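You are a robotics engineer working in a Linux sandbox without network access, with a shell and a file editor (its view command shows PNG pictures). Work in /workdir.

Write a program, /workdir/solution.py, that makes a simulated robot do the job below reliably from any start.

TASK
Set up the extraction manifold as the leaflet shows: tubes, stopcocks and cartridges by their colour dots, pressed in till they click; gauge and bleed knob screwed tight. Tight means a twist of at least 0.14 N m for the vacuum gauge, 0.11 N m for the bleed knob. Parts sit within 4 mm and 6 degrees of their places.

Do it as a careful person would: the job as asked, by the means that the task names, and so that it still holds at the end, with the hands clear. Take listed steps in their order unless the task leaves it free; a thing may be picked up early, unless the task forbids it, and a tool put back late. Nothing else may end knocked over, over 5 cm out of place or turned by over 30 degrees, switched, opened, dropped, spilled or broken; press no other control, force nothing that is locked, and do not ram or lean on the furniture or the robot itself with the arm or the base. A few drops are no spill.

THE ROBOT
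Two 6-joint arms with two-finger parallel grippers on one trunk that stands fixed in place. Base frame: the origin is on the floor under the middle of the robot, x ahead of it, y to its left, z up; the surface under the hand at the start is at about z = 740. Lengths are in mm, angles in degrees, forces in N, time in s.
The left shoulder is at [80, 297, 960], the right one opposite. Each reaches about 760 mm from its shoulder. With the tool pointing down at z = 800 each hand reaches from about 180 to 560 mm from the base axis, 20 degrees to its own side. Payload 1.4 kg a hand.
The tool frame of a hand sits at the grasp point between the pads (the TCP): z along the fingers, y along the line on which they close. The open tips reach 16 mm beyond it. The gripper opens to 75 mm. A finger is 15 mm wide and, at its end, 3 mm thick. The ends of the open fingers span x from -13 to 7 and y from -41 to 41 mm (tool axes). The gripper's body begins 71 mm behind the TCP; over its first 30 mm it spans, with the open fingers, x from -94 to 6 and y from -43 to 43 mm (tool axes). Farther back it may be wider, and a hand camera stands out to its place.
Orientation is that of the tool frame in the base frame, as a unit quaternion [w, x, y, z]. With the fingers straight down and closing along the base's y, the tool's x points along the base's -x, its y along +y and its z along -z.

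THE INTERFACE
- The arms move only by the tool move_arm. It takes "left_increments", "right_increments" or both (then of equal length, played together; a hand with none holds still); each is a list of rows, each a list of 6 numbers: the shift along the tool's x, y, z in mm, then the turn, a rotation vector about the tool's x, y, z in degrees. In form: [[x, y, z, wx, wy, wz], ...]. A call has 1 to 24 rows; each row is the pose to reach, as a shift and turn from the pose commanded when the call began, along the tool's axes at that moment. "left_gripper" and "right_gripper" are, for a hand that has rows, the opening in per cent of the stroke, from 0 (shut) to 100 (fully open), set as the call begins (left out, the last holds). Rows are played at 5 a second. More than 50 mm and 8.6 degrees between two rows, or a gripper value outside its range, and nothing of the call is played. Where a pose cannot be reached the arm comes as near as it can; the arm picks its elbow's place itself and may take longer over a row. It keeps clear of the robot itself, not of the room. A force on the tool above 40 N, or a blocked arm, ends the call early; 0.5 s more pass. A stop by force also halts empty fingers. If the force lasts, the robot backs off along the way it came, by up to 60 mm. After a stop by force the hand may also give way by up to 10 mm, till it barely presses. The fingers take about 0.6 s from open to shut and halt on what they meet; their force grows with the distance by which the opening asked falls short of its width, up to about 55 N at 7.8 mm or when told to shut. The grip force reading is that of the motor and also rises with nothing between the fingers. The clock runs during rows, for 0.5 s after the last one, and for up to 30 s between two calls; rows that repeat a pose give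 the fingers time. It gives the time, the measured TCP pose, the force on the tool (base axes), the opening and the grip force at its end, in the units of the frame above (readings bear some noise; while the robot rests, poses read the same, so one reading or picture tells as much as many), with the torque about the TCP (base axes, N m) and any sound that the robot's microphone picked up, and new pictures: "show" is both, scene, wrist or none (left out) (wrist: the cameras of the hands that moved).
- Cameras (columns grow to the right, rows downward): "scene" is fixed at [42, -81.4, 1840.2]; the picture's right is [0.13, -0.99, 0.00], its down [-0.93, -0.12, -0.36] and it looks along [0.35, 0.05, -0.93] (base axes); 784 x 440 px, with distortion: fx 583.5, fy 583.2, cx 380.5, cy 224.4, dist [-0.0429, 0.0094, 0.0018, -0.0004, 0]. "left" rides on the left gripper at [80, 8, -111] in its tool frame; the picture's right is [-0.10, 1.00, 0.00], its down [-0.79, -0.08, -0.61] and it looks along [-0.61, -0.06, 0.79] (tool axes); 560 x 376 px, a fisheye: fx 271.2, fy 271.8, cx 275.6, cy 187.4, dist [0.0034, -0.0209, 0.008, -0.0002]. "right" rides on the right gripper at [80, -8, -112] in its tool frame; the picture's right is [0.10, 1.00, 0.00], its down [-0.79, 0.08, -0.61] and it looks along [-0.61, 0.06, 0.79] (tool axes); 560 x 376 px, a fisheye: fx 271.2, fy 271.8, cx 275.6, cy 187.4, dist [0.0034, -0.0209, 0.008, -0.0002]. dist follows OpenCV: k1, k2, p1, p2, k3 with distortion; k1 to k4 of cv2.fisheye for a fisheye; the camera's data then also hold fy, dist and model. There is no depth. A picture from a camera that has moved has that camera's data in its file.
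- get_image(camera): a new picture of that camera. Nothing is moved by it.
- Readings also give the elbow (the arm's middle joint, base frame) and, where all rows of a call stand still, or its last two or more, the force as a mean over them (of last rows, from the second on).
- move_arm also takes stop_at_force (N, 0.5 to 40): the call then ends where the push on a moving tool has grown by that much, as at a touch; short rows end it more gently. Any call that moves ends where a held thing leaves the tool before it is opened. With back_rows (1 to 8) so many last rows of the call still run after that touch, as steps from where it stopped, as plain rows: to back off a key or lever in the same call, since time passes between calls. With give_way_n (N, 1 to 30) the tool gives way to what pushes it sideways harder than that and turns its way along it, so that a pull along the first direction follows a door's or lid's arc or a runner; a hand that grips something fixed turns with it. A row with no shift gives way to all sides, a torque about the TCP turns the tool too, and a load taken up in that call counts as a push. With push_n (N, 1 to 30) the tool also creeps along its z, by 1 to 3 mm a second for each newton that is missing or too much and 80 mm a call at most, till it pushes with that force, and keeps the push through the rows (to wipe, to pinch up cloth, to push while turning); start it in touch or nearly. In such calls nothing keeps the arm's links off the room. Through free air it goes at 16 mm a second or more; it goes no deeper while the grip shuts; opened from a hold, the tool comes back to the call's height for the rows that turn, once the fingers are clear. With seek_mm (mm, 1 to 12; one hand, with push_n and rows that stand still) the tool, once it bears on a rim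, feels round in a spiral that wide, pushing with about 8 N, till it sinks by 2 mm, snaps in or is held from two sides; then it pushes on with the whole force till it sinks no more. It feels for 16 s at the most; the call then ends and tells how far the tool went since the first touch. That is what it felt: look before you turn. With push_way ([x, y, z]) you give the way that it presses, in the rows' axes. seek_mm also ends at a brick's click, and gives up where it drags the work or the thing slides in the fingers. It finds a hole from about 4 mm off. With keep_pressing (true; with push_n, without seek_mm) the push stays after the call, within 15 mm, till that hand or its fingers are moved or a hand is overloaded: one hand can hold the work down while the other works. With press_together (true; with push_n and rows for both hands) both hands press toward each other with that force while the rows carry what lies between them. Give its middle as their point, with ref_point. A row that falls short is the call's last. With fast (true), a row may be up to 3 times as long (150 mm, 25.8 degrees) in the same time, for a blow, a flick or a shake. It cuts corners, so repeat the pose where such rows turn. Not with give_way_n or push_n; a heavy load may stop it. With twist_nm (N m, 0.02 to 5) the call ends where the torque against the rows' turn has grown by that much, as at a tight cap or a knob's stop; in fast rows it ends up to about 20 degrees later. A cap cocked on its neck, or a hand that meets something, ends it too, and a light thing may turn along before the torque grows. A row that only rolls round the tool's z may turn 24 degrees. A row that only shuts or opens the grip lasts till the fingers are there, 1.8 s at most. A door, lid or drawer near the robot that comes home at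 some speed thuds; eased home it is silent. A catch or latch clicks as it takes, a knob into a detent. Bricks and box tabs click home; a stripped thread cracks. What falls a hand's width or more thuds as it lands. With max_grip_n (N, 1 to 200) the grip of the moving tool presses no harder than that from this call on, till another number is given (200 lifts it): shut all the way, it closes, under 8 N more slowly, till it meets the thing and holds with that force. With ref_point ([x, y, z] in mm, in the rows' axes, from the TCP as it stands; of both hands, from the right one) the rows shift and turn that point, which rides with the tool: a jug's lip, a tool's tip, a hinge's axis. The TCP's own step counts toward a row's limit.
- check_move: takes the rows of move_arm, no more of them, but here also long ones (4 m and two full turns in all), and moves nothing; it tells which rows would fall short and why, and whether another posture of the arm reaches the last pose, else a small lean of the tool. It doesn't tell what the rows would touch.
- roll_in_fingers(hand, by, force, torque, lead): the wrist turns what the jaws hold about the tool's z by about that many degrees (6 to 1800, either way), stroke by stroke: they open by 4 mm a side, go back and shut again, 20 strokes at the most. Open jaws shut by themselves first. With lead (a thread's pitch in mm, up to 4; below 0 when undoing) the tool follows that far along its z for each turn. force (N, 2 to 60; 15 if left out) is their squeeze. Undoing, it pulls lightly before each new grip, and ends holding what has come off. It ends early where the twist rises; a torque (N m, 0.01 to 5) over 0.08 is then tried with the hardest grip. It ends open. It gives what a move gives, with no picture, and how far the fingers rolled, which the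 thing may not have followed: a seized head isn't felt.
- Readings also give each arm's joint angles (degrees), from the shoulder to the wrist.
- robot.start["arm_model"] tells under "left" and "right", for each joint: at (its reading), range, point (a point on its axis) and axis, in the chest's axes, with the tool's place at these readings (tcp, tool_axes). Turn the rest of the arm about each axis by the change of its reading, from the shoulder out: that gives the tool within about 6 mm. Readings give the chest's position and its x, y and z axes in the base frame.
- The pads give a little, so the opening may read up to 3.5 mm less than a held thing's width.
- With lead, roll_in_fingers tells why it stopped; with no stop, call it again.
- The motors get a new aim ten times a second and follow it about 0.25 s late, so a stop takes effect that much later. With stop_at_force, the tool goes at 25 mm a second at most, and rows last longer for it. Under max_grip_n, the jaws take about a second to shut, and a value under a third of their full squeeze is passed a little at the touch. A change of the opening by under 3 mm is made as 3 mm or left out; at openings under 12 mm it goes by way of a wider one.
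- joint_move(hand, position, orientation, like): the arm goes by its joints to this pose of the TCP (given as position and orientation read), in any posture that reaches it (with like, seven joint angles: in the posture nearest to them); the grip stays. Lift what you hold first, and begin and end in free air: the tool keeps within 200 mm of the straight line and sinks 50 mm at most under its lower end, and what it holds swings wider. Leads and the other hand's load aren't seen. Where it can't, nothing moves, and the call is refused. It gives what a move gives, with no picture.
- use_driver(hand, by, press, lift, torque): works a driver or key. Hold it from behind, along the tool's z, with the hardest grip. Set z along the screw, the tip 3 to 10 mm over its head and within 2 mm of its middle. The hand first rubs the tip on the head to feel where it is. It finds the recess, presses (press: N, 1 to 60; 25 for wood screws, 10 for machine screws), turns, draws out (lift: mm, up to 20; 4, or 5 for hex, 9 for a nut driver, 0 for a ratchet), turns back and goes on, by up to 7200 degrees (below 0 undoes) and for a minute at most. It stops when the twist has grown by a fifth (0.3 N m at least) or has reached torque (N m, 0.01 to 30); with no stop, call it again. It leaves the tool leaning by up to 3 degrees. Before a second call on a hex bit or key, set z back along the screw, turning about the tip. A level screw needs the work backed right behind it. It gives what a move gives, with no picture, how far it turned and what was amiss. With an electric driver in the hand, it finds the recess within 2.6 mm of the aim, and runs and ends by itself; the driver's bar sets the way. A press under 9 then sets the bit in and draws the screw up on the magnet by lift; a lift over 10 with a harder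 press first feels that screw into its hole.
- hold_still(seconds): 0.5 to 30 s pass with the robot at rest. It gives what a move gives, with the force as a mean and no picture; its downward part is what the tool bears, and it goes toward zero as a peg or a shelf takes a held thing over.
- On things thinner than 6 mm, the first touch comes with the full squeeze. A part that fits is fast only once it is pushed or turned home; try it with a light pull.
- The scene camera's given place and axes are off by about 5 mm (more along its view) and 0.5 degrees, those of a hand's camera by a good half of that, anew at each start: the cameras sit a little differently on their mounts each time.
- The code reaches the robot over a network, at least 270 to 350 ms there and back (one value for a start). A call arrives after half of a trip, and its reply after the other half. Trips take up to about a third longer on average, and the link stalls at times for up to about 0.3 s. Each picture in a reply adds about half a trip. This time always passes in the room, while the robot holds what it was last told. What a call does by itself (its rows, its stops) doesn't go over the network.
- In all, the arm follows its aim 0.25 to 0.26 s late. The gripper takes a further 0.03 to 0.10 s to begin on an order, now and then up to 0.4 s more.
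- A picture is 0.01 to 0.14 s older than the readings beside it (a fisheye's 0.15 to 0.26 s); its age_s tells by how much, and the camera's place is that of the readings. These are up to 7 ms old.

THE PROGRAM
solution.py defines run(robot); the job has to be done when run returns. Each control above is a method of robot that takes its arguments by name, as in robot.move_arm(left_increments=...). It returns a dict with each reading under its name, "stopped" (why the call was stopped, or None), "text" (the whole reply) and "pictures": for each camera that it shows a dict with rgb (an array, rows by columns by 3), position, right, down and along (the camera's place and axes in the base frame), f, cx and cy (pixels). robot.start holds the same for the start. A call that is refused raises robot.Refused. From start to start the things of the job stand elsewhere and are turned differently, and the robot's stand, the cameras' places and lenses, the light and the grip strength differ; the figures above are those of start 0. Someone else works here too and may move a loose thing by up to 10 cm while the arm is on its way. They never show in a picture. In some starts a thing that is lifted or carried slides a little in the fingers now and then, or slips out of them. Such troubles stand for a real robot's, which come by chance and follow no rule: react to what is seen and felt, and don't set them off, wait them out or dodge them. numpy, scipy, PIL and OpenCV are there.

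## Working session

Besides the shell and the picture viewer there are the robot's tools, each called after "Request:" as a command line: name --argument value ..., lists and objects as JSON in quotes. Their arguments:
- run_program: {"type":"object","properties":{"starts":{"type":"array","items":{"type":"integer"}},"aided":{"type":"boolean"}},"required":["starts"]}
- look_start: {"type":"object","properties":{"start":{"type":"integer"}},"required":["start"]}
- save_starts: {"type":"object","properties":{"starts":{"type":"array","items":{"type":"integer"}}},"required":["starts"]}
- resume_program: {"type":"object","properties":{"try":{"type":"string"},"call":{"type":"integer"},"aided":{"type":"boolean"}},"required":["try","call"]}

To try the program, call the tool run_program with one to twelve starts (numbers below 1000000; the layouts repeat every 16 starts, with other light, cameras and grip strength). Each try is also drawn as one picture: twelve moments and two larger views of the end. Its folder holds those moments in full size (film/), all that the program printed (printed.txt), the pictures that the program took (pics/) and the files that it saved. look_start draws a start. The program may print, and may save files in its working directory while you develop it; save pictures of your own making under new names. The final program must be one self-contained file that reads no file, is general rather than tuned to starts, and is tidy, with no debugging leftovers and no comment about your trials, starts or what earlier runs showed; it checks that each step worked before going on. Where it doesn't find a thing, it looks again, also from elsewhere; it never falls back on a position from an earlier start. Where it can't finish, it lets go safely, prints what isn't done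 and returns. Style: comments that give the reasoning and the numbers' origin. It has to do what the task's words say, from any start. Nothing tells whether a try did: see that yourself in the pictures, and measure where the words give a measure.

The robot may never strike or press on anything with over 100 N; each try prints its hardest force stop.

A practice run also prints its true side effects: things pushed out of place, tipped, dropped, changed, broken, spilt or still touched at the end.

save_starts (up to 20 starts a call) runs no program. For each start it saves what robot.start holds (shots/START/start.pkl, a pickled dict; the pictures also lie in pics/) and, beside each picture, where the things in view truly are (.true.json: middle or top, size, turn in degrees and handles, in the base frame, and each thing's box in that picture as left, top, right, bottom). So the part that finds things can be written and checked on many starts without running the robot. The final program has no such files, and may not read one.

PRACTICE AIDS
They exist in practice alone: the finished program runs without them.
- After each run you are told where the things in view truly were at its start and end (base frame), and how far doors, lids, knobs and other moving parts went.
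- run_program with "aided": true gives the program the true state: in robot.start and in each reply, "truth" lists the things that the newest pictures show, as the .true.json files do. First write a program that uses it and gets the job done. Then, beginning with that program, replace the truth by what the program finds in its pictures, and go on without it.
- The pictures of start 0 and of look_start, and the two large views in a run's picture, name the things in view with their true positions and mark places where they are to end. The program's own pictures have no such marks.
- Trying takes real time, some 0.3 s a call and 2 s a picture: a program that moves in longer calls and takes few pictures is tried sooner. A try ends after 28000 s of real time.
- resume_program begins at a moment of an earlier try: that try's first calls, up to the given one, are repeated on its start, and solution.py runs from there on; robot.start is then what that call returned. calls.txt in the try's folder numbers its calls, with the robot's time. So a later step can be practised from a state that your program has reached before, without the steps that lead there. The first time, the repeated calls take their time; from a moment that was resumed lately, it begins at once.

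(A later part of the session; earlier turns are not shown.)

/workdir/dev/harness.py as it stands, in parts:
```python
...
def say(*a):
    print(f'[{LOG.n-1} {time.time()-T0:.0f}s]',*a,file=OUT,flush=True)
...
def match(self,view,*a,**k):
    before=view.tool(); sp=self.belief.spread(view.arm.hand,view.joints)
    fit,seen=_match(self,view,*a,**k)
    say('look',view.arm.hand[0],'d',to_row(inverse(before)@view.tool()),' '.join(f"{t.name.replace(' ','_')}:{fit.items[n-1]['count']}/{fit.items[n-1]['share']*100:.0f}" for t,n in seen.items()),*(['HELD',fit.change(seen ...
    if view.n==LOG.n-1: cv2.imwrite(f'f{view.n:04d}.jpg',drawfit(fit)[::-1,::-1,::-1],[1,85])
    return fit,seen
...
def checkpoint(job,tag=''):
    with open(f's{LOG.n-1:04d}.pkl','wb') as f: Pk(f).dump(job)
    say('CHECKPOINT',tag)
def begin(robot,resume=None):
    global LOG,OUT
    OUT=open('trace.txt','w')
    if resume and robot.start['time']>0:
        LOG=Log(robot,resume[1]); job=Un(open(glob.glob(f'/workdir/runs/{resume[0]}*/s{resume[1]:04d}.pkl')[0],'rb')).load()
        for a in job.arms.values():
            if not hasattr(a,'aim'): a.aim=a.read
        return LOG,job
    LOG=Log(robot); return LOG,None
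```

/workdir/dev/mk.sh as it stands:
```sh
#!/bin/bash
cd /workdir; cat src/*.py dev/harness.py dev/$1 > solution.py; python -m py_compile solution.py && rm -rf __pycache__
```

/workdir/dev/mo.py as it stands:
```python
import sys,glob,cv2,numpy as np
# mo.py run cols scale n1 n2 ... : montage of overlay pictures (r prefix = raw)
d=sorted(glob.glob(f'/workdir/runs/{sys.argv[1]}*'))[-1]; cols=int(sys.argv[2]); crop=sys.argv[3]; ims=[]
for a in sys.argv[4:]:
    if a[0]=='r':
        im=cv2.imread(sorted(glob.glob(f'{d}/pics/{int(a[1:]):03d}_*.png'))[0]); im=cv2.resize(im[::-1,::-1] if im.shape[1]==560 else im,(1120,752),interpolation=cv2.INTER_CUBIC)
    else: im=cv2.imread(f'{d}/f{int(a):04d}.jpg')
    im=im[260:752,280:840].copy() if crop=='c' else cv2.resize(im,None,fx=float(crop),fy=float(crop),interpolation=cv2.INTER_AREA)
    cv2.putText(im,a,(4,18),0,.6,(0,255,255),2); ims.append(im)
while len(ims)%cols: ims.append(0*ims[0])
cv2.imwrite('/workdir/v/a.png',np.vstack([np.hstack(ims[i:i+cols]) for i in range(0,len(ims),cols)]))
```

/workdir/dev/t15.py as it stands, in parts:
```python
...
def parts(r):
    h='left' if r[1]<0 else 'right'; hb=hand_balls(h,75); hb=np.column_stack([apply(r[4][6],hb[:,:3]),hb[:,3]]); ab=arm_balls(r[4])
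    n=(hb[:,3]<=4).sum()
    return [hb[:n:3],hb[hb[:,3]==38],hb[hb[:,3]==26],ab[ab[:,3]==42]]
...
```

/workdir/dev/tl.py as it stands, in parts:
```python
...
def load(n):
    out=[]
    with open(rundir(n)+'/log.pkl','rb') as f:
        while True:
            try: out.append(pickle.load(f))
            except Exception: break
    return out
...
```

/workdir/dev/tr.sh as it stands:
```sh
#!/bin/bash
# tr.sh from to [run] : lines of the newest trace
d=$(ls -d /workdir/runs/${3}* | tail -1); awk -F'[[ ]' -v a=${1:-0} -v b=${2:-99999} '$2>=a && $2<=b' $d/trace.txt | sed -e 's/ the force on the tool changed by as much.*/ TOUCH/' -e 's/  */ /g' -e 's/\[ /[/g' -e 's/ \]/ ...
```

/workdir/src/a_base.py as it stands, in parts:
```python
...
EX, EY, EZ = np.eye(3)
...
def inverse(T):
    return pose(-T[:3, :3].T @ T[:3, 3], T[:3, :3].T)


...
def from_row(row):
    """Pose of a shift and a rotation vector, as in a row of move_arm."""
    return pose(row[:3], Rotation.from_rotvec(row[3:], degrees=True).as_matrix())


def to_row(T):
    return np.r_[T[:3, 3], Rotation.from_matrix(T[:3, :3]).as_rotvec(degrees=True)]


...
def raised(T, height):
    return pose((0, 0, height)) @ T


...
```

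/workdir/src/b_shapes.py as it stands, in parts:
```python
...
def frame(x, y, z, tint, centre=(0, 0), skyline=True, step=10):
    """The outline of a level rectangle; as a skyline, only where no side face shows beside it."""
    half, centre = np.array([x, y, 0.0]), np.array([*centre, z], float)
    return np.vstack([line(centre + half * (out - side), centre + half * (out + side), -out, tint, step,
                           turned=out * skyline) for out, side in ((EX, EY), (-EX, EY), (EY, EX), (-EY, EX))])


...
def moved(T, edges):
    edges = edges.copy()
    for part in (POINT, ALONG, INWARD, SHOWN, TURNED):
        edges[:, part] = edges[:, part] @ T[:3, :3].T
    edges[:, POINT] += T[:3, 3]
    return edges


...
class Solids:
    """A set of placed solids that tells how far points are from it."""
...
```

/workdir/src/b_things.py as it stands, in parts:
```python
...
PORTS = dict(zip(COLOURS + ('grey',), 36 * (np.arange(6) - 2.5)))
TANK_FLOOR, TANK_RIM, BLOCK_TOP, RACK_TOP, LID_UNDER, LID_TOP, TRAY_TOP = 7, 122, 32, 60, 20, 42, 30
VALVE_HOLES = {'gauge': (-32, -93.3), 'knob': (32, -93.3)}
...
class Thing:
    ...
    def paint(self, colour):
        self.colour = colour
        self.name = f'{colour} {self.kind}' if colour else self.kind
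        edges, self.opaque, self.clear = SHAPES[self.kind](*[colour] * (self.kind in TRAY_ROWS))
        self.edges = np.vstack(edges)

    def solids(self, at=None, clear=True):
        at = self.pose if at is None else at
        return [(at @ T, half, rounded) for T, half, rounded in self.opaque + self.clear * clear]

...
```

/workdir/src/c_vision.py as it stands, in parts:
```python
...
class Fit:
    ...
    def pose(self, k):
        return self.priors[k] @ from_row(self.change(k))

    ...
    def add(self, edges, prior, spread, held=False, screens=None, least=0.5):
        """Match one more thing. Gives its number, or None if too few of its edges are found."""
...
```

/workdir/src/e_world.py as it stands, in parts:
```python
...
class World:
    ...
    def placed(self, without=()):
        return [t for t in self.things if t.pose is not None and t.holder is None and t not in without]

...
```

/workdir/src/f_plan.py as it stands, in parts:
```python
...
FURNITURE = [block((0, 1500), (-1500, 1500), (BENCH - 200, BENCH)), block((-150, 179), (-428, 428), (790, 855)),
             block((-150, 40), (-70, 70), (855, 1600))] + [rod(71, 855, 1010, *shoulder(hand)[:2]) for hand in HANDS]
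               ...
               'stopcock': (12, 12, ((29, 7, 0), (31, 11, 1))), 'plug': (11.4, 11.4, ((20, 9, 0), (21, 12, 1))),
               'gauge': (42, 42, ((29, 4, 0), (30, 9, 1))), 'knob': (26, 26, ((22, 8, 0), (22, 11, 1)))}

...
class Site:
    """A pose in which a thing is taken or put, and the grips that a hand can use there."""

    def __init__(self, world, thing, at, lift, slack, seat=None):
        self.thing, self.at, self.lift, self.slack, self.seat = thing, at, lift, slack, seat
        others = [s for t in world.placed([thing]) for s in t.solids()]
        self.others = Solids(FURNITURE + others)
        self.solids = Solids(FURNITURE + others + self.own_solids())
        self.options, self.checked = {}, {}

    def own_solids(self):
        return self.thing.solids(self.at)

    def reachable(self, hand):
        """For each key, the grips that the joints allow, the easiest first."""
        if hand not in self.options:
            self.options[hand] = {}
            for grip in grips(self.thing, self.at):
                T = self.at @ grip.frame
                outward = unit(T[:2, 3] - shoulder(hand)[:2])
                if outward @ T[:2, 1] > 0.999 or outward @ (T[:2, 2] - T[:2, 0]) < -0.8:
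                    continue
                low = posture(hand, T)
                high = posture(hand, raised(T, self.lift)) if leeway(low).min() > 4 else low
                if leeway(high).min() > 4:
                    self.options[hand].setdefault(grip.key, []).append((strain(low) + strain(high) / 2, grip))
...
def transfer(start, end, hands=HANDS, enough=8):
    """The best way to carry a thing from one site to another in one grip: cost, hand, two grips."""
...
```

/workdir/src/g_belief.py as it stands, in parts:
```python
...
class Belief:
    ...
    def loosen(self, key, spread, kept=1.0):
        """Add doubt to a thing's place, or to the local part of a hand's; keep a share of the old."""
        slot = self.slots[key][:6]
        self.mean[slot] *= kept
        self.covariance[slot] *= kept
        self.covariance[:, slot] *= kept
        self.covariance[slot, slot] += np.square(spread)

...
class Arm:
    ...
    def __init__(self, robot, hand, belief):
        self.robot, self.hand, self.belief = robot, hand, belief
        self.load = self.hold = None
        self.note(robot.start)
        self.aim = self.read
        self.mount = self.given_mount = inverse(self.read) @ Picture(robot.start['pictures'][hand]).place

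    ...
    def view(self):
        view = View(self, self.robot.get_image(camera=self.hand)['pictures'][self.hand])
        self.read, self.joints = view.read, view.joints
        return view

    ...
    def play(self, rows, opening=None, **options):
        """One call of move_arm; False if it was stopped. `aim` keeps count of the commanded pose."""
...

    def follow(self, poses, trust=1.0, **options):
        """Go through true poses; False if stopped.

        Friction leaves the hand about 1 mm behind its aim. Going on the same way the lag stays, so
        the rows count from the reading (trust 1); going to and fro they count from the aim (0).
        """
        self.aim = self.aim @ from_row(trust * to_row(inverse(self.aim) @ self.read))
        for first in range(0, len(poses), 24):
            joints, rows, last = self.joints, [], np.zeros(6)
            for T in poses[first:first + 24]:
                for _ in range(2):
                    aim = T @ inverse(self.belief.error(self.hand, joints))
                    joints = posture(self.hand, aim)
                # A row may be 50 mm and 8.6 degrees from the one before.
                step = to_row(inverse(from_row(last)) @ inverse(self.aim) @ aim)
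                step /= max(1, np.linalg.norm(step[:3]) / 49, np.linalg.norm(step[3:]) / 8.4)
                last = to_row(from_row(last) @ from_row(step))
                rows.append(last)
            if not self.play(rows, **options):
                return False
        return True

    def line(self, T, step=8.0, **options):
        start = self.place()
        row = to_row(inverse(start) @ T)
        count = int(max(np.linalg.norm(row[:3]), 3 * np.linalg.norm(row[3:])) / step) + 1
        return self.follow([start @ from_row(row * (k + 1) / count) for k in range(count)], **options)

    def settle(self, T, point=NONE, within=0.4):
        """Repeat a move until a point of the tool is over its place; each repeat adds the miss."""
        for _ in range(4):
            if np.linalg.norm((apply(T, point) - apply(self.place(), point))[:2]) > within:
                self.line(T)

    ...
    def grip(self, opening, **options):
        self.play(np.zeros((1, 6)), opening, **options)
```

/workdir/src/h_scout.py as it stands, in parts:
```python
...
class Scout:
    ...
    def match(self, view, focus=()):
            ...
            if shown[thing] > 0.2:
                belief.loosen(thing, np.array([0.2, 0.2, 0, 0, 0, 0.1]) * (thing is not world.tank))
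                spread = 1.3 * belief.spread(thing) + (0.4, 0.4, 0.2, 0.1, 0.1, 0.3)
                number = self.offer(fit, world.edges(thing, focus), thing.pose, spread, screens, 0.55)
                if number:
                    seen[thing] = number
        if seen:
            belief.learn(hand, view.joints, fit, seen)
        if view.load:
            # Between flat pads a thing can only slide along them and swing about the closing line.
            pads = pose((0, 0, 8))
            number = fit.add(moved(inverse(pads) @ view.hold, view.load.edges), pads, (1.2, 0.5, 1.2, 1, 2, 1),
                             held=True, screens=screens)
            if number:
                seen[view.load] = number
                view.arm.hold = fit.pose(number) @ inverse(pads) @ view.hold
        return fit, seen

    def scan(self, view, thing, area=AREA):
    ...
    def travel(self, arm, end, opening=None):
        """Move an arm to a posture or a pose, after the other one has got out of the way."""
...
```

View /workdir/v/a.png

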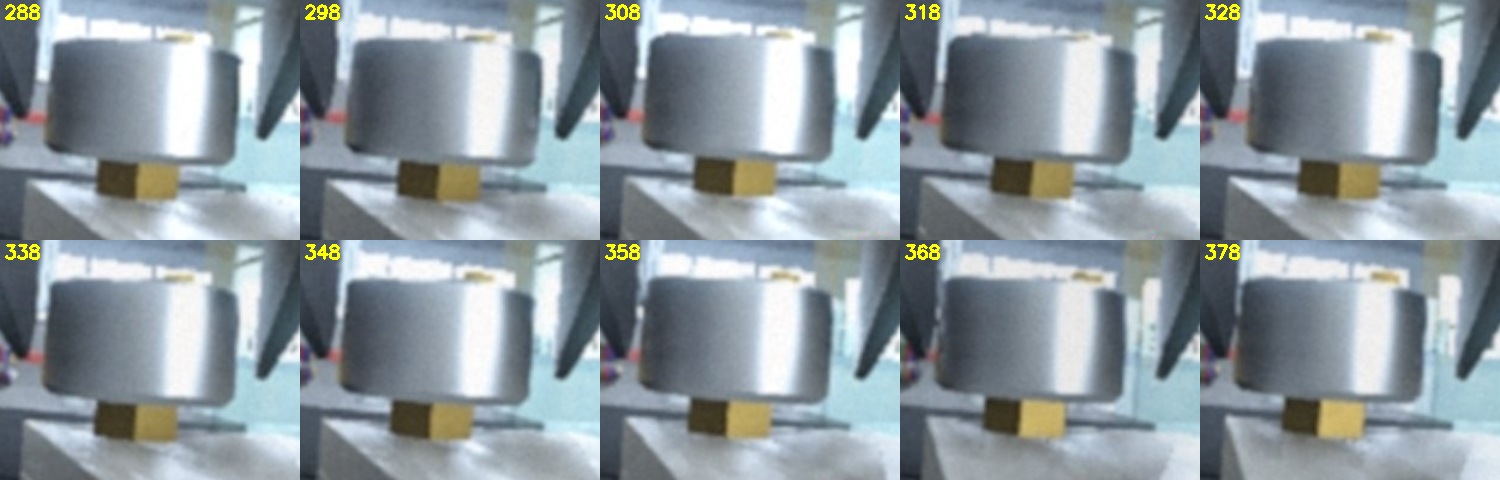

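```bash
cd /workdir
python - <<'E'
def sub(f,a,b,n=1):
    s=open(f).read(); assert s.count(a)>=1,(f,a); open(f,'w').write(s.replace(a,b,n))
sub('src/f_plan.py','''    """A pose in which a thing is taken or put, and the grips that a hand can use there."""

    def __init__(self, world, thing, at, lift, slack, seat=None):
        self.thing, self.at, self.lift, self.slack, self.seat = thing, at, lift, slack, seat
        others = [s for t in world.placed([thing]) for s in t.solids()]
        self.others = Solids(FURNITURE + others)
        self.solids = Solids(FURNITURE + others + self.own_solids())
        self.options, self.checked = {}, {}

    def own_solids(self):
        return self.thing.solids(self.at)
''','''    """A pose in which a thing is taken or put, and the grips that a hand can use there.

    The pose is given in the frame of the seat, if there is one; the thing sits `depth` deep in it.
    The fingers open by `slack` on each side.
    """

    def __init__(self, world, thing, seat, local, depth, slack):
        self.thing, self.seat, self.local, self.depth, self.slack = thing, seat, local, depth, slack
        self.at, self.lift = self.place(), max(depth + 15, 30)
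        others = [s for t in world.placed([thing]) for s in t.solids()]
        self.others = Solids(FURNITURE + others)
        self.solids = Solids(FURNITURE + others + thing.solids(self.at))
        self.options, self.checked = {}, {}

    def place(self):
        return self.local if self.seat is None else self.seat.pose @ self.local
''')
sub('src/f_plan.py',"'gauge': (42, 42, ((29, 4, 0), (30, 9, 1))), 'knob': (26, 26, ((22, 8, 0), (22, 11, 1)))}","'gauge': (42, 42, ((30, 4, 0), (30, 9, 1))), 'knob': (26, 26, ((22, 8, 1), (22, 11, 2), (27, 10, 3)))}")
sub('src/g_belief.py','self.load = self.hold = None','self.load = self.hold = self.grasp = None')
sub('src/h_scout.py','''        if view.load:
            # Between flat pads a thing can only slide along them and swing about the closing line.
            pads = pose((0, 0, 8))
            number = fit.add(moved(inverse(pads) @ view.hold, view.load.edges), pads, (1.2, 0.5, 1.2, 1, 2, 1),
                             held=True, screens=screens)
            if number:
                seen[view.load] = number
                view.arm.hold = fit.pose(number) @ inverse(pads) @ view.hold
        return fit, seen
''','''        if view.load:
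            # Between flat pads a thing can only slide along them and swing about the closing line.
            pads = pose((0, 0, 8))
            number = fit.add(moved(inverse(pads) @ view.arm.grasp, view.load.edges), pads, (1.2, 0.5, 1.2, 1, 2, 1),
                             held=True, screens=screens)
            if number:
                seen[view.load] = number
                view.arm.hold = fit.pose(number) @ inverse(pads) @ view.arm.grasp
        return fit, seen
''')
sub('src/g_belief.py','''        self.aim = self.aim @ from_row(trust * to_row(inverse(self.aim) @ self.read))
        for first in range(0, len(poses), 24):
            joints, rows, last = self.joints, [], np.zeros(6)
            for T in poses[first:first + 24]:
''','''        self.aim = self.aim @ from_row(trust * to_row(inverse(self.aim) @ self.read))
        for first in range(0, len(poses), 23):
            # A first row that stands still lasts until the fingers are there.
            joints, last = self.joints, np.zeros(6)
            rows = [last] * (wait and not first)
            for T in poses[first:first + 23]:
''')
sub('src/g_belief.py','def follow(self, poses, trust=1.0, **options):','def follow(self, poses, trust=1.0, wait=False, **options):')
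sub('dev/harness.py',"            if not hasattr(a,'aim'): a.aim=a.read\n","            if not hasattr(a,'aim'): a.aim=a.read\n        for t in job.world.things: t.paint(t.colour)\n")
E
cat > src/i_hands.py <<'E'
# ---------------------------------------------------------------- taking and placing

class Handler(Scout):
    """Takes things and puts them down, each time aiming from a picture taken just before."""

    def take(self, arm, site, grip):
        thing, opening = site.thing, grip.span + 2 * site.slack
        self.travel(arm, raised(thing.pose @ grip.frame, site.lift), opening)
        self.match(arm.view(), [thing])
        above = raised(thing.pose @ grip.frame, 18)
        arm.line(above, 6)
        arm.settle(above, within=0.8)
        arm.line(thing.pose @ grip.frame, 4, stop_at_force=10)
        arm.grasp = squared(inverse(arm.place()) @ thing.pose, grip)
        arm.grip(0, max_grip_n=200)
        arm.load, arm.hold, thing.holder, thing.seat = thing, arm.grasp, arm, None
        arm.line(raised(arm.place(), site.lift))

    def bring(self, arm, T):
        """Take the held thing's foot right over a spot."""
        arm.line(T @ inverse(arm.hold), 5)
        arm.settle(T @ inverse(arm.hold), arm.hold[:3, 3])

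    def put(self, arm, site, spin):
        self.travel(arm, raised(site.place() @ spin, site.lift) @ inverse(arm.hold))
        self.match(arm.view())
        self.bring(arm, raised(site.place() @ spin, site.depth + 6))
        self.match(arm.view())
        self.bring(arm, raised(site.place() @ spin, site.depth + 2.5))
        arm.line(raised(site.place() @ spin, -3) @ inverse(arm.hold), 3, stop_at_force=6)

    def offset(self, arm, goal):
        """How far the thing in the hand is off its goal, in the goal's axes."""
        return to_row(inverse(goal) @ arm.place() @ arm.hold)

    def shift(self, arm, way, count=1, **options):
        step = arm.read[:3, :3].T @ way
        return arm.play([np.r_[step * (k + 1) / count, 0, 0, 0] for k in range(count)], **options)

    def release(self, arm, opening, lift):
        thing = arm.load
        self.world.put(thing, arm.place() @ arm.hold)
        arm.grip(opening)
        arm.load = thing.holder = None
        arm.line(raised(arm.place(), lift))


def squared(hold, grip):
    """The pads bring a thing into the middle and square it to themselves; the rest stays."""
    row = to_row(hold @ grip.frame)
    return from_row(row * (1, 0, 1, 0, 1, 0)) @ inverse(grip.frame)
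E
cat > dev/x6.py <<'E'
def step(job,t,seat,local,depth,press=0,s1=5,s2=2.5):
    w=job.world; a=Site(w,t,None,t.pose,26 if t.seat else 0,s1); b=Site(w,t,seat,local,depth,s2); way=transfer(a,b)
    say('STEP',t.name,way and (way[1],way[2].key,way[2].azimuth,way[3].azimuth))
    if not way: return
    _,h,g1,g2=way; arm=job.arms[h]; spin=g2.frame@inverse(g1.frame)
    job.take(arm,a,g1); job.put(arm,b,spin); say('off',job.offset(arm,b.place()@spin)); job.match(arm.view()); checkpoint(job)
    if press:
        job.shift(arm,-10*EZ,16,stop_at_force=press); say('off',job.offset(arm,b.place()@spin)); job.match(arm.view()); say('off',job.offset(arm,b.place()@spin))
    job.release(arm,g2.span+2*s2,b.lift if t.kind!='rack' else 50)
    if t.kind in('rack','lid'):
        w.put(t,b.place()); job.belief.loosen(t,(1,1,1,.1,.1,.3),0)
    else: t.pose=b.place()@spin; t.seat=seat
    job.match(arm.view()); checkpoint(job)
def run(robot):
    robot,job=begin(robot,('011',56)); w=job.world
    try:
        step(job,w.knob,w.tank,pose((*VALVE_HOLES['knob'],BLOCK_TOP-11)),11,0,8)
        step(job,w.rack,w.tank,pose((0,0,7)),115,0,8,5)
        for t in w.parts['tube'][:2]: step(job,t,w.rack,pose((PORTS[t.colour],0,4)),56,28,4,2)
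    except Exception: traceback.print_exc(file=sys.stdout)
E
dev/mk.sh x6.py
```

```text
(no output)
```

Request:
resume_program --try "011_start1" --call 56

```text
start 1: the program ran to its end; ended at 314 s after 97 calls; force stops 0; side effects: none; picture: runs/017_start1/film.png
truly, at the start (base frame, mm): manifold rack middle [404.0, -276.0, 794.0], turned 4.0 degrees; manifold lid middle [564.0, -378.0, 761.0], turned -172.0 degrees; red collection tube middle [377.0, 203.0, 794.0], turned -95.0 degrees; yellow collection tube middle [369.0, 119.0, 794.0], turned -95.0 degrees; green collection tube middle [385.0, 286.0, 794.0], turned -95.0 degrees; blue collection tube middle [373.0, 161.0, 794.0], turned -95.0 degrees; purple collection tube middle [381.0, 245.0, 794.0], turned -95.0 degrees; red stopcock middle [275.0, 170.0, 779.0], turned -95.0 degrees; red extraction cartridge middle [334.0, 249.0, 781.0], turned -95.0 degrees; yellow stopcock middle [287.0, 296.0, 779.0], turned -95.0 degrees; yellow extraction cartridge middle [326.0, 166.0, 781.0], turned -95.0 degrees; green stopcock middle [271.0, 129.0, 779.0], turned -95.0 degrees; green extraction cartridge middle [330.0, 207.0, 781.0], turned -95.0 degrees; blue stopcock middle [283.0, 254.0, 779.0], turned -95.0 degrees; blue extraction cartridge middle [322.0, 124.0, 781.0], turned -95.0 degrees; purple stopcock middle [279.0, 212.0, 779.0], turned -95.0 degrees
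truly, at the end (base frame, mm): manifold rack middle [408.0, -89.0, 804.0], turned -86.0 degrees; manifold lid middle [564.0, -378.0, 761.0], turned -172.0 degrees; red collection tube middle [402.0, 0.0, 804.0], turned -109.0 degrees; yellow collection tube middle [405.0, -35.0, 804.0], turned -122.0 degrees; green collection tube middle [386.0, 286.0, 794.0], turned -95.0 degrees; blue collection tube middle [373.0, 161.0, 794.0], turned -95.0 degrees; purple collection tube middle [381.0, 245.0, 794.0], turned -95.0 degrees; red stopcock middle [275.0, 170.0, 779.0], turned -95.0 degrees; red extraction cartridge middle [334.0, 249.0, 781.0], turned -95.0 degrees; yellow stopcock middle [287.0, 296.0, 779.0], turned -95.0 degrees; yellow extraction cartridge middle [326.0, 165.0, 781.0], turned -95.0 degrees; green stopcock middle [271.0, 129.0, 779.0], turned -95.0 degrees; green extraction cartridge middle [330.0, 207.0, 781.0], turned -95.0 degrees; blue stopcock middle [283.0, 254.0, 779.0], turned -95.0 degrees; blue extraction cartridge middle [322.0, 124.0, 781.0], turned -95.0 degrees; purple stopcock middle [279.0, 212.0, 779.0], turned -95.0 degrees
```

```bash
cd /workdir/dev && W=250 ./tr.sh 56 200 017 | sed -e 's/ T \[[^]]*\]//' | grep -v CHECK
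```

```text
[56 90s] STEP knob (right, (-5, 22, 8), 340, 190)
[57 93s] l 12 d [-53. 171.8 120.6] err [0.1 -0.3 -0.2] 0.5 at [276.1 557.1 976.5] F [-1.3 -1.3 0.] gap 75.1 
[58 96s] r 14 d [75.3 156.9 -173.1] err [-0.7 0.3 1.8] 0.2 at [349.5 -396.4 801.8] F [0.7 -0.1 -0.5] gap 41.9 {open: 42.0}
[59 97s] look r d [-3.1 -0.5 0.3 -0. -0.3 0.1] rack:101/74 leaflet:11/65 knob:16/89
[60 98s] r 3 d [-2.1 1.9 -13.5] err [-0.2 0.4 -0.3] 0.3 at [349.7 -396.1 787.7] F [-0.4 0.5 -0.3] gap 41.9 
[61 99s] r 5 d [0.3 -1. -17.5] err [0.1 -0.5 0.1] 0.3 at [349.9 -397. 770.2] F [0.6 0.4 0.6] gap 41.9 {stop_at_force: 10}
[62 100s] r 1 d [-0.1 0.2 -0.3] err [-0. -0.3 -0.2] 0.2 at [349.8 -396.8 769.9] F [-0.2 0.8 1.2] gap 24.3 {max_grip_n: 200, open: 0.0}
[63 102s] r 4 d [0.5 -0.9 27.9] err [0.6 -1. -2.1] 0.1 at [350.4 -397.8 797.8] F [-0.3 0.3 -0.9] gap 24.3 
[64 105s] r 4 d [-18.9 6.4 34.] err [1. -0.2 -1.] 0.1 at [331.5 -391.3 831.8] F [1.8 -0.1 -0.6] gap 24.3 
[65 112s] r 23 d [-2.8 247.5 105.2] err [-0.6 0.3 0.1] 0.2 at [324.2 -140.6 935.8] F [0.7 1.3 -0.4] gap 24.3 
[66 114s] r 4 d [-7.2 14.2 5.1] err [-0.5 0.2 -0.9] 0.3 at [316.8 -126.5 940.8] F [0.6 -0.1 -0.2] gap 24.3 
[67 116s] r 7 d [-0.3 0.3 -116.9] err [-0.9 -0.3 2.] 0.4 at [316.4 -127. 823.7] F [0.5 0.6 0.9] gap 24.3 
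[68 117s] look r d [1.5 -0.9 1.2 -0.1 0.1 0.] tank:107/96 stand:32/91 leaflet:29/97 HELD? 0 0.0
[69 119s] r 3 d [0.9 1. -14.5] err [1. -0.5 -0.6] 0.0 at [318. -127.3 808.1] F [-0.5 -0.7 0.5] gap 24.3 
[70 121s] r 1 d [-1.1 0.5 -0.2] err [-0.1 0. -0.8] 0.1 at [316.9 -126.8 807.9] F [0.2 -0.6 -1.] gap 24.3 
[71 122s] look r d [1.2 -0.5 0.6 -0. 0. 0.1] tank:91/93 stand:31/94 leaflet:27/100 HELD? 0 0.0
[72 123s] r 1 d [-0.9 -0. -1.9] err [-0.2 -0.5 0.5] 0.3 at [316.9 -127.3 805.7] F [-0.2 -0.4 -0.7] gap 24.3 
[73 125s] r 1 d [-0.2 0.2 -0.5] err [-0.4 -0.3 0.] 0.4 at [316.6 -127.1 805.2] F [-0.1 -0.3 -0.3] gap 24.3 
[74 126s] r 1 d [0.1 0.6 -1.2] err [-0.3 0.3 -1.2] 0.3 at [316.8 -126.5 804.] F [0.4 0.2 -1.1] gap 24.3 
[75 128s] r 6 d [0.5 -0.6 -1.7] err [0.1 -0.6 13.6] 0.2 at [317.3 -127.1 802.3] F [0.5 1.6 1.1] gap 24.3 {stop_at_force: 6} stopped in row 3 (right hand): TOUCH
[75 128s] off [-0.5 0. 10.6 -0.1 0.1 0.2]
[76 129s] look r d [0. 0.1 -0.3 -0. 0. 0.] tank:90/98 stand:30/91 leaflet:24/96 HELD? 0 0.0
[77 130s] r 1 d [-0.1 -0.8 0.1] err [0. 0. 0.] 0.1 at [317.1 -127.1 802.6] F [0.2 -0.6 0.2] gap 31.3 {open: 31.0}
[78 131s] r 4 d [-0.2 -0.3 28.2] err [-0.2 0.2 -1.7] 0.2 at [317. -127. 830.9] F [0.4 -0.1 -0.1] gap 31.3 
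[79 132s] look r d [-0.1 0. 0.3 0. 0. 0.] tank:110/99 stand:33/97 leaflet:31/97
[79 132s] STEP rack (right, (90, 15), 0, 0)
[80 134s] r 7 d [0.7 -2.5 118.9] err [0.4 -0.9 -0.5] 0.1 at [317.4 -127.5 950.2] F [-0.3 0. -1.1] gap 31.3 
[81 136s] r 12 d [87.4 -151.2 -79.7] err [0.2 0.1 0.9] 0.3 at [407. -276.3 872.5] F [-0.3 -0.3 0.4] gap 22.3 {open: 22.0}
[82 137s] look r d [1.8 0.4 -1.8 0.3 0.3 -0.3] rack:124/80 stand:53/74 leaflet:59/95
[83 138s] r 3 d [0.2 1.1 -14.2] err [-0.2 -0.8 0.2] 0.2 at [407.1 -276.7 859.8] F [-0.6 1. -0.3] gap 22.3 
[84 140s] r 5 d [-0.2 1.2 -18.1] err [-0.3 0.4 0.] 0.3 at [406.9 -275.5 841.6] F [0. -0.1 1.1] gap 22.3 {stop_at_force: 10}
[85 141s] r 1 d [0.1 0. -0.1] err [-0.2 0.4 -0.1] 0.3 at [407. -275.5 841.5] F [-0.2 -0.2 2.3] gap 5.6 {max_grip_n: 200, open: 0.0}
[86 144s] r 4 d [-0.6 0.6 27.7] err [-0.7 0.6 -2.2] 0.2 at [406.3 -274.9 869.3] F [0. -0.3 -3.] gap 5.6 
[87 147s] r 7 d [1.6 -0.6 119.6] err [0.9 -0.4 -0.5] 0.1 at [407.2 -275.3 988.8] F [-0.4 -0.5 -3.] gap 5.6 
[88 153s] r 21 d [-14.2 174.6 24.8] err [-0.6 -0.7 -0.9] 0.5 at [389.2 -100.4 1012.6] F [1.6 0.6 -1.9] gap 5.6 
[89 156s] r 4 d [18.1 11.2 -32.9] err [-0.5 -0.5 0.9] 0.2 at [407.3 -89.3 979.4] F [-0.3 0.9 -0.7] gap 5.6 
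[90 157s] look r d [-0.6 -0.2 0.2 -0. -0.1 -0.] lid:175/89 tank:52/100 tray:243/76 rack:108/71 HELD [-1.2 0.1 0.5 -0.2 0.4 -0.1]
[91 159s] r 3 d [-2. 0.3 -11.8] err [-0.3 -0.3 -2.] 0.2 at [406. -89.2 967.7] F [0.7 0.8 -1.3] gap 5.6 
[92 161s] r 1 d [0.9 0.8 1.9] err [0.6 0.5 -0.1] 0.3 at [406.9 -88.4 969.6] F [-0.1 -0.5 -2.8] gap 5.6 
[93 162s] r 1 d [-0.1 0.1 0.7] err [0.5 0.6 0.6] 0.3 at [406.8 -88.3 970.3] F [0.8 0.7 -0.8] gap 5.6 
[94 163s] r 1 d [-0.1 0. -0.1] err [0.4 0.6 0.5] 0.3 at [406.7 -88.3 970.2] F [-0.5 0. -1.1] gap 5.6 
[95 164s] look r d [-0.4 -0.5 0.4 0.1 -0. 0.1] lid:177/90 tank:50/96 tray:235/77 rack:109/72 HELD [-1.2 0.2 0.4 -0.1 0.4 -0.]
[96 166s] r 1 d [-2.4 -0.6 -5.5] err [-1. -0.9 -1.5] 0.1 at [405.4 -89.7 964.6] F [2.2 0.9 -1.] gap 5.6 
[97 168s] r 1 d [1.1 0.3 1.8] err [0.1 -0.6 0.3] 0.1 at [406.5 -89.4 966.4] F [-0.5 -1.1 -3.] gap 5.6 
[98 169s] r 1 d [-0.7 1.2 0.1] err [-0.6 0.6 0.4] 0.3 at [405.8 -88.2 966.5] F [-1.2 -0.6 -2.2] gap 5.6 
[99 170s] r 1 d [1.1 -0.1 -0.7] err [0.5 0.5 -0.3] 0.1 at [406.9 -88.3 965.8] F [-2.5 -2.1 -2.4] gap 5.6 
[100 171s] r 1 d [-0.3 -0.5 0.5] err [0.2 0. 0.2] 0.5 at [406.6 -88.8 966.3] F [-0.8 -0.3 -2.1] gap 5.6 
[101 178s] r 23 d [-0.1 -0.1 -65.9] err [-0.3 -0.3 1.3] 0.2 at [406.1 -89.1 899.9] F [0.4 0.5 -1.5] gap 5.6 {stop_at_force: 6}
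[102 185s] r 18 d [0.6 -0.1 -47.9] err [-0.1 -0.4 6.] 0.3 at [406.3 -89.2 851.6] F [-0.3 0.1 -1.9] gap 5.6 {stop_at_force: 6} stopped in row 18 (right hand): TOUCH
[102 185s] off [0.1 -0.4 3. -0.2 0.2 -0.]
[103 187s] look r d [-0.8 -0.4 -0.6 -0.1 -0.2 -0.3] lid:147/82 tank:128/98 tray:90/76 leaflet:42/78 rack:110/72 HELD [-1.3 0.1 0.4 0.1 0.3 0.]
[104 188s] r 1 d [0.9 0.8 0.2] err [1.1 1. 0.2] 0.5 at [408. -88.6 852.6] F [-0.4 0.2 -0.7] gap 15.7 {open: 16.0}
[105 190s] r 7 d [-0.6 0.1 46.9] err [-0.5 0.3 -2.9] 0.1 at [407.5 -88.2 899.8] F [0.2 0.2 0.2] gap 15.7 
[106 191s] look r d [0.2 -0.1 0.6 0.1 0.2 0.1] lid:181/95 rack:135/87 tank:135/100 tray:160/78 leaflet:43/68
[106 194s] STEP red tube (right, (40, 90, 7), 150, 130)
[107 198s] r 15 d [-44.1 270.6 18.8] err [-0. -0.2 -0.1] 0.3 at [363.6 180.9 915.] F [-0.3 -0.7 -0.6] gap 15.7 
[108 200s] r 4 d [11.6 17.5 -35.6] err [0.2 -0.7 -0.9] 0.3 at [375. 198.2 879.2] F [-1.5 -3.2 -0.4] gap 23.6 {open: 24.0}
[109 201s] look r d [3.8 -0.4 1.4 -0.5 0. -0.3] tray:236/83 leaflet:18/90
[110 202s] r 4 d [-1.7 2.5 -19.3] err [-1.8 -0.2 0.2] 0.6 at [373. 198.9 857.3] F [-0.3 -0.3 -0.4] gap 23.6 
[111 203s] r 1 d [1.1 0.1 -2.4] err [-0.7 -0.1 -2.2] 0.4 at [374.1 199. 854.9] F [-0.6 0. -0.1] gap 23.6 
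[112 204s] r 4 d [1.4 1.3 -13.9] err [0.6 1. 1.8] 0.5 at [375.4 200.1 840.9] F [0.8 0.5 0.8] gap 23.6 {stop_at_force: 10}
[113 206s] r 1 d [-0.7 0.2 -0.4] err [-0.1 1.2 1.4] 0.3 at [374.7 200.3 840.5] F [0.7 0.9 0.4] gap 14.2 {max_grip_n: 200, open: 0.0}
[114 211s] r 6 d [1.5 -0.1 38.1] err [1.6 0.4 -2.7] 0.2 at [376.3 200.7 878.8] F [-0.6 -0.8 -0.1] gap 14.2 
[115 214s] r 5 d [-0.9 -2.2 68.6] err [-0.9 -1.1 -0.9] 0.1 at [375.4 199.5 947.9] F [-0.5 0.1 -0.9] gap 14.2 
[116 221s] r 16 d [-59. -273.8 147.3] err [-1.7 0.6 -0.6] 0.6 at [317.3 -71.8 1101.9] F [0. 0.5 0.4] gap 14.2 
[117 225s] r 11 d [82.6 71.2 -175.9] err [-0.5 -1.4 1.3] 0.6 at [399.6 -2.5 923.9] F [-0.4 -0.5 0.1] gap 14.2 
[118 226s] look r d [-0.8 1.5 -0.4 -0.1 0.1 -0.4] tray:349/78 tank:61/97 leaflet:40/91 red_tube:19/100 HELD [0.5 0.1 0.1 -0.1 -0.7 0.1]
[119 229s] r 3 d [2. 0.7 -11.7] err [0.4 0.3 -0.8] 0.3 at [400.9 -0.6 913.2] F [-1. -0.6 -0.4] gap 14.2 
[120 230s] look r d [0.2 -0.2 0. -0. 0. -0.] tray:346/75 tank:65/100 rack:30/71 leaflet:40/91 red_tube:19/100 HELD [0.5 0.1 0.1 -0.1 -0.6 0.1]
[121 232s] r 1 d [-1.8 0. -3.8] err [-1.3 0.2 -1.] 0.5 at [399.5 -0.7 909.6] F [1.6 0.9 0.4] gap 14.2 
[122 234s] r 1 d [2.1 -0.5 0.9] err [0.8 -0.3 -0.1] 0.2 at [401.6 -1.2 910.5] F [-0.2 0.1 0.1] gap 14.2 
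[123 235s] r 1 d [-0.7 0.8 0.1] err [0.1 0.5 -0.] 0.2 at [400.9 -0.4 910.6] F [-1.1 -0.8 -0.3] gap 14.2 
[124 237s] r 1 d [0. 0. 0.] err [0.1 0.5 -0.] 0.2 at [400.9 -0.4 910.6] F [0.6 0.1 0.2] gap 14.2 
[125 238s] r 1 d [-0.2 -1.2 -0.6] err [-0.1 -0.7 -0.6] 0.1 at [400.7 -1.6 910.] F [0.2 0.6 0.3] gap 14.2 
[126 246s] r 21 d [0.1 1.7 -58.5] err [-0.4 0.5 1.9] 0.1 at [400.4 -0.4 851.1] F [-0.1 0. 0.3] gap 14.2 {stop_at_force: 6}
[126 246s] off [-0.2 -0.7 -1. -0.1 -0.1 0.]
[127 247s] look r d [-0.4 -1. -0. 0.1 -0. 0.2] tray:304/68 rack:53/58 tank:37/74 leaflet:30/91 red_tube:11/100 HELD [0.5 0.1 0.1 -0.1 -0.3 0.1]
[128 255s] r 16 d [-0.5 -0.2 -3.9] err [-0.7 0.3 8.3] 0.5 at [401.1 -1.1 847.8] F [-7.1 -6.4 20.2] gap 14.2 {stop_at_force: 28}
[128 255s] off [-0. 0. -4.4 -0.1 0.2 0.1]
[129 256s] look r d [-1.9 0.2 -1.4 -0.1 -0.1 -0.] tray:296/67 rack:54/59 leaflet:29/85 red_tube:9/82 HELD [0.4 0.1 -0. -0.1 -0.3 0.1]
[129 256s] off [-0.8 0.4 -1.5 0. 0.4 0.]
[130 261s] r 1 d [0. 0.7 2.2] err [-0.5 0.9 10.9] 0.6 at [401.5 0. 852.7] F [0.4 -0.2 0.] gap 20.2 {open: 20.0}
[131 264s] r 9 d [0.4 0.1 60.2] err [0.5 0.5 -11.1] 0.8 at [402. 0.5 912.6] F [-0.9 0.2 -1.1] gap 20.2 
[132 265s] look r d [2. -0.3 1.2 0. 0.2 -0.1] tray:343/75 tank:65/98 rack:26/59 leaflet:40/91
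[132 268s] STEP yellow tube (right, (40, 90, 7), 150, 120)
[133 271s] r 8 d [-34.7 116.6 -33.6] err [0.2 0. -5.1] 0.5 at [367.5 115.4 875.] F [-0.7 -1.3 -0.3] gap 24.1 {open: 24.0}
[134 273s] look r d [0.7 -1.5 0.1 0. 0. 0.1] tray:287/75 leaflet:23/79
[135 274s] r 3 d [-2.3 -0.5 -18.9] err [-0.4 -1.8 -1.1] 0.2 at [366.7 113.6 856.] F [0.6 0.1 0.1] gap 24.1 
[136 275s] r 1 d [0.6 2.3 0.9] err [0.2 0.5 -0.2] 0.3 at [367.3 115.9 856.8] F [-0.9 -1.2 0.] gap 24.1 
[137 276s] r 5 d [-1. 0.5 -17.6] err [-0.8 0.8 0.3] 0.1 at [366.3 116.3 839.3] F [0. 0.5 0.4] gap 24.1 {stop_at_force: 10}
[138 278s] r 1 d [0.9 -0.5 -0.5] err [0.1 0.3 -0.2] 0.3 at [367.2 115.8 838.8] F [0. -0.2 0.2] gap 14.0 {max_grip_n: 200, open: 0.0}
[139 282s] r 6 d [0.4 0.2 39.3] err [0.4 0.6 -1.9] 0.2 at [367.6 116.3 877.9] F [0.6 -0.2 -0.9] gap 14.0 
[140 286s] r 8 d [-43.5 -59.3 118.9] err [-1.2 0.5 0.2] 0.2 at [323.6 58.9 998.1] F [-0.5 0.1 -0.3] gap 14.0 
[141 290s] r 8 d [78.2 -96.8 -8.7] err [-0.9 -0.3 -0.2] 0.4 at [401.5 -37.1 991.] F [-2.2 -0.2 -0.7] gap 14.0 
[142 293s] r 5 d [0.7 0.5 -68.1] err [-0.2 -0.2 1.9] 0.3 at [402.1 -37. 923.] F [-0.4 0.2 -0.4] gap 14.0 
[143 294s] look r d [-0.5 2.2 -0.8 -0.2 0. -0.3] tray:305/74 rack:38/62 tank:81/100 leaflet:40/80 yellow_tube:14/82 HELD [0.1 0.2 -0. 0. 0.1 0.]
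[144 296s] r 3 d [1.2 -1.2 -13.6] err [-0.4 0.3 -1.4] 0.2 at [402.2 -36.7 910.8] F [0.3 0.7 1.9] gap 14.0 
[145 298s] look r d [0.1 -0.1 0.4 0. -0. -0.] tray:300/74 rack:45/60 tank:85/100 leaflet:41/79 yellow_tube:15/88 HELD [0.1 0.2 -0. -0. 0.2 0.]
[146 299s] r 1 d [-0. 0.1 -2.8] err [-0. 0.3 -0.4] 0.1 at [402.6 -36.6 908.2] F [0.2 0. 0.7] gap 14.0 
[147 309s] r 21 d [-0.4 0.5 -60.1] err [-0.4 0.3 1.3] 0.2 at [402.3 -36.6 848.4] F [-2.3 -1.3 3.9] gap 14.0 {stop_at_force: 6}
[147 309s] off [-0. -0.5 -1.8 -0. -0.1 -0.2]
[148 311s] look r d [0.1 -0.8 0.5 0. -0.1 0.1] tray:237/61 rack:83/64 tank:23/77 HELD? 7 0.7
[149 321s] r 16 d [-0.4 -0.1 -3.8] err [-0.4 0.3 7.9] 0.3 at [403. -37.1 844.5] F [-11.8 -7.8 25.8] gap 14.0 {stop_at_force: 28}
[149 321s] off [-0.5 0.6 -5.6 0.2 0.4 0.1]
[150 323s] look r d [-2.6 0.2 -1.7 -0.1 -0.2 0.] tray:247/64 rack:79/61 tank:21/75 HELD? 8 0.0
[150 323s] off [-1.8 1.3 -2.3 0.2 0.6 -0.]
[151 330s] r 1 d [-0.3 1.4 3.4] err [-0.3 1.5 11.7] 0.4 at [403.7 -35.3 851.3] F [-0.7 -0.1 -0.2] gap 20.0 {open: 20.0}
[152 332s] r 9 d [1.6 -1.5 59.4] err [1.4 -1.2 -12.5] 0.2 at [405.1 -36.5 910.] F [0.5 0.2 -0.3] gap 20.0 
[153 333s] look r d [2.4 -0.1 1.2 0.1 0.2 -0.1] tray:295/75 rack:54/70 tank:85/99 leaflet:43/84
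```

```bash
cd /workdir/dev && python - <<'E'
import pickle
f=open('/workdir/runs/017_start1/log.pkl','rb')
while True:
    try: n,name,kw,o=pickle.load(f)
    except EOFError: break
    if n in (102,128,149): print(n,o.keys(),o['text'])
E
python mo.py 017 3 0.45 68 71 76 79 95 106
```

```text
102 dict_keys(['stopped', 'text', 'time', 'left_position', 'left_orientation', 'left_wrist_force', 'left_ft_torque', 'left_finger_gap', 'left_finger_force', 'left_joint angles', 'left_elbow', 'right_position', 'right_orientation', 'right_wrist_force', 'right_ft_torque', 'right_finger_gap', 'right_finger_force', 'right_joint angles', 'right_elbow', "right joints allow a turn about the tool's z of", 'chest position', 'chest axes', 'stopped in row 18 (right hand)', 'pictures']) time: 218.9
left_position: [274.2, 558.8, 974.3]
left_orientation: [0.153, -0.379, 0.909, 0.088]
left_wrist_force: [-0.4, -0.8, -0.5]
left_ft_torque: [0.02, -0.01, -0.02]
left_finger_gap: 75.1
left_finger_force: 0.1
left_joint angles: [-49.3, 4.8, 0.0, 100.9, 54.1, 91.2, -4.2]
left_elbow: [87.1, 331.9, 1222.9]
right_position: [407.0, -89.7, 853.8]
right_orientation: [0.138, -0.028, 0.99, -0.002]
right_wrist_force: [-0.3, 0.1, -1.9]
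right_ft_torque: [0.0, -0.03, -0.03]
right_finger_gap: 5.6
right_finger_force: 56.6
right_joint angles: [31.7, 29.8, 0.0, 95.2, 41.2, 98.1, 27.5]
right_elbow: [189.2, -220.0, 1189.0]
right joints allow a turn about the tool's z of: [90.0, -150.0]
chest position: [-0.0, 0.2, 959.9]
chest axes: [[1.0, 0.0, 0.0], [0.0, 1.0, 0.0], [0.0, 0.0, 1.0]]
stopped in row 18 (right hand): the force on the tool changed by as much as was asked; the commanded pose now lies on the row's line, as far along as the tool got
128 dict_keys(['stopped', 'text', 'time', 'left_position', 'left_orientation', 'left_wrist_force', 'left_ft_torque', 'left_finger_gap', 'left_finger_force', 'left_joint angles', 'left_elbow', 'right_position', 'right_orientation', 'right_wrist_force', 'right_ft_torque', 'right_finger_gap', 'right_finger_force', 'right_joint angles', 'right_elbow', "right joints allow a turn about the tool's z of", 'chest position', 'chest axes', 'pictures']) time: 267.7
left_position: [274.2, 558.8, 974.3]
left_orientation: [0.153, -0.379, 0.909, 0.088]
left_wrist_force: [-0.1, 0.0, -0.1]
left_ft_torque: [0.03, -0.02, 0.01]
left_finger_gap: 75.1
left_finger_force: 0.0
left_joint angles: [-49.3, 4.8, 0.0, 100.9, 54.1, 91.2, -4.2]
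left_elbow: [87.1, 331.9, 1222.9]
right_position: [401.8, 0.4, 850.8]
right_orientation: [0.319, -0.34, 0.876, 0.123]
right_wrist_force: [-7.1, -6.4, 20.2]
right_ft_torque: [-0.25, 0.19, -0.02]
right_finger_gap: 14.2
right_finger_force: 56.9
right_joint angles: [41.2, 23.2, 0.0, 114.0, 2.8, 89.4, -0.9]
right_elbow: [152.9, -217.9, 1203.1]
right joints allow a turn about the tool's z of: [120.0, -120.0]
chest position: [-0.4, 0.1, 959.9]
chest axes: [[1.0, 0.0, 0.0005], [0.0, 1.0, 0.0001], [-0.0005, -0.0001, 1.0]]
149 dict_keys(['stopped', 'text', 'time', 'left_position', 'left_orientation', 'left_wrist_force', 'left_ft_torque', 'left_finger_gap', 'left_finger_force', 'left_joint angles', 'left_elbow', 'right_position', 'right_orientation', 'right_wrist_force', 'right_ft_torque', 'right_finger_gap', 'right_finger_force', 'right_joint angles', 'right_elbow', "right joints allow a turn about the tool's z of", 'chest position', 'chest axes', 'pictures']) time: 308.0
left_position: [274.2, 558.8, 974.4]
left_orientation: [0.153, -0.379, 0.909, 0.088]
left_wrist_force: [-0.4, -1.1, -0.6]
left_ft_torque: [0.04, 0.01, -0.02]
left_finger_gap: 75.1
left_finger_force: 0.1
left_joint angles: [-49.3, 4.8, 0.0, 100.9, 54.1, 91.2, -4.2]
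left_elbow: [87.1, 331.9, 1222.9]
right_position: [403.9, -36.4, 846.9]
right_orientation: [0.33, -0.261, 0.902, 0.095]
right_wrist_force: [-11.8, -7.8, 25.8]
right_ft_torque: [-0.24, 0.3, 0.0]
right_finger_gap: 14.0
right_finger_force: 57.5
right_joint angles: [38.5, 19.8, 0.0, 120.3, 0.0, 94.2, 4.8]
right_elbow: [145.1, -231.9, 1207.9]
right joints allow a turn about the tool's z of: [110.0, -120.0]
chest position: [-0.7, -0.2, 960.1]
chest axes: [[1.0, 0.0, 0.0007], [0.0, 1.0, 0.0002], [-0.0007, -0.0002, 1.0]]
```

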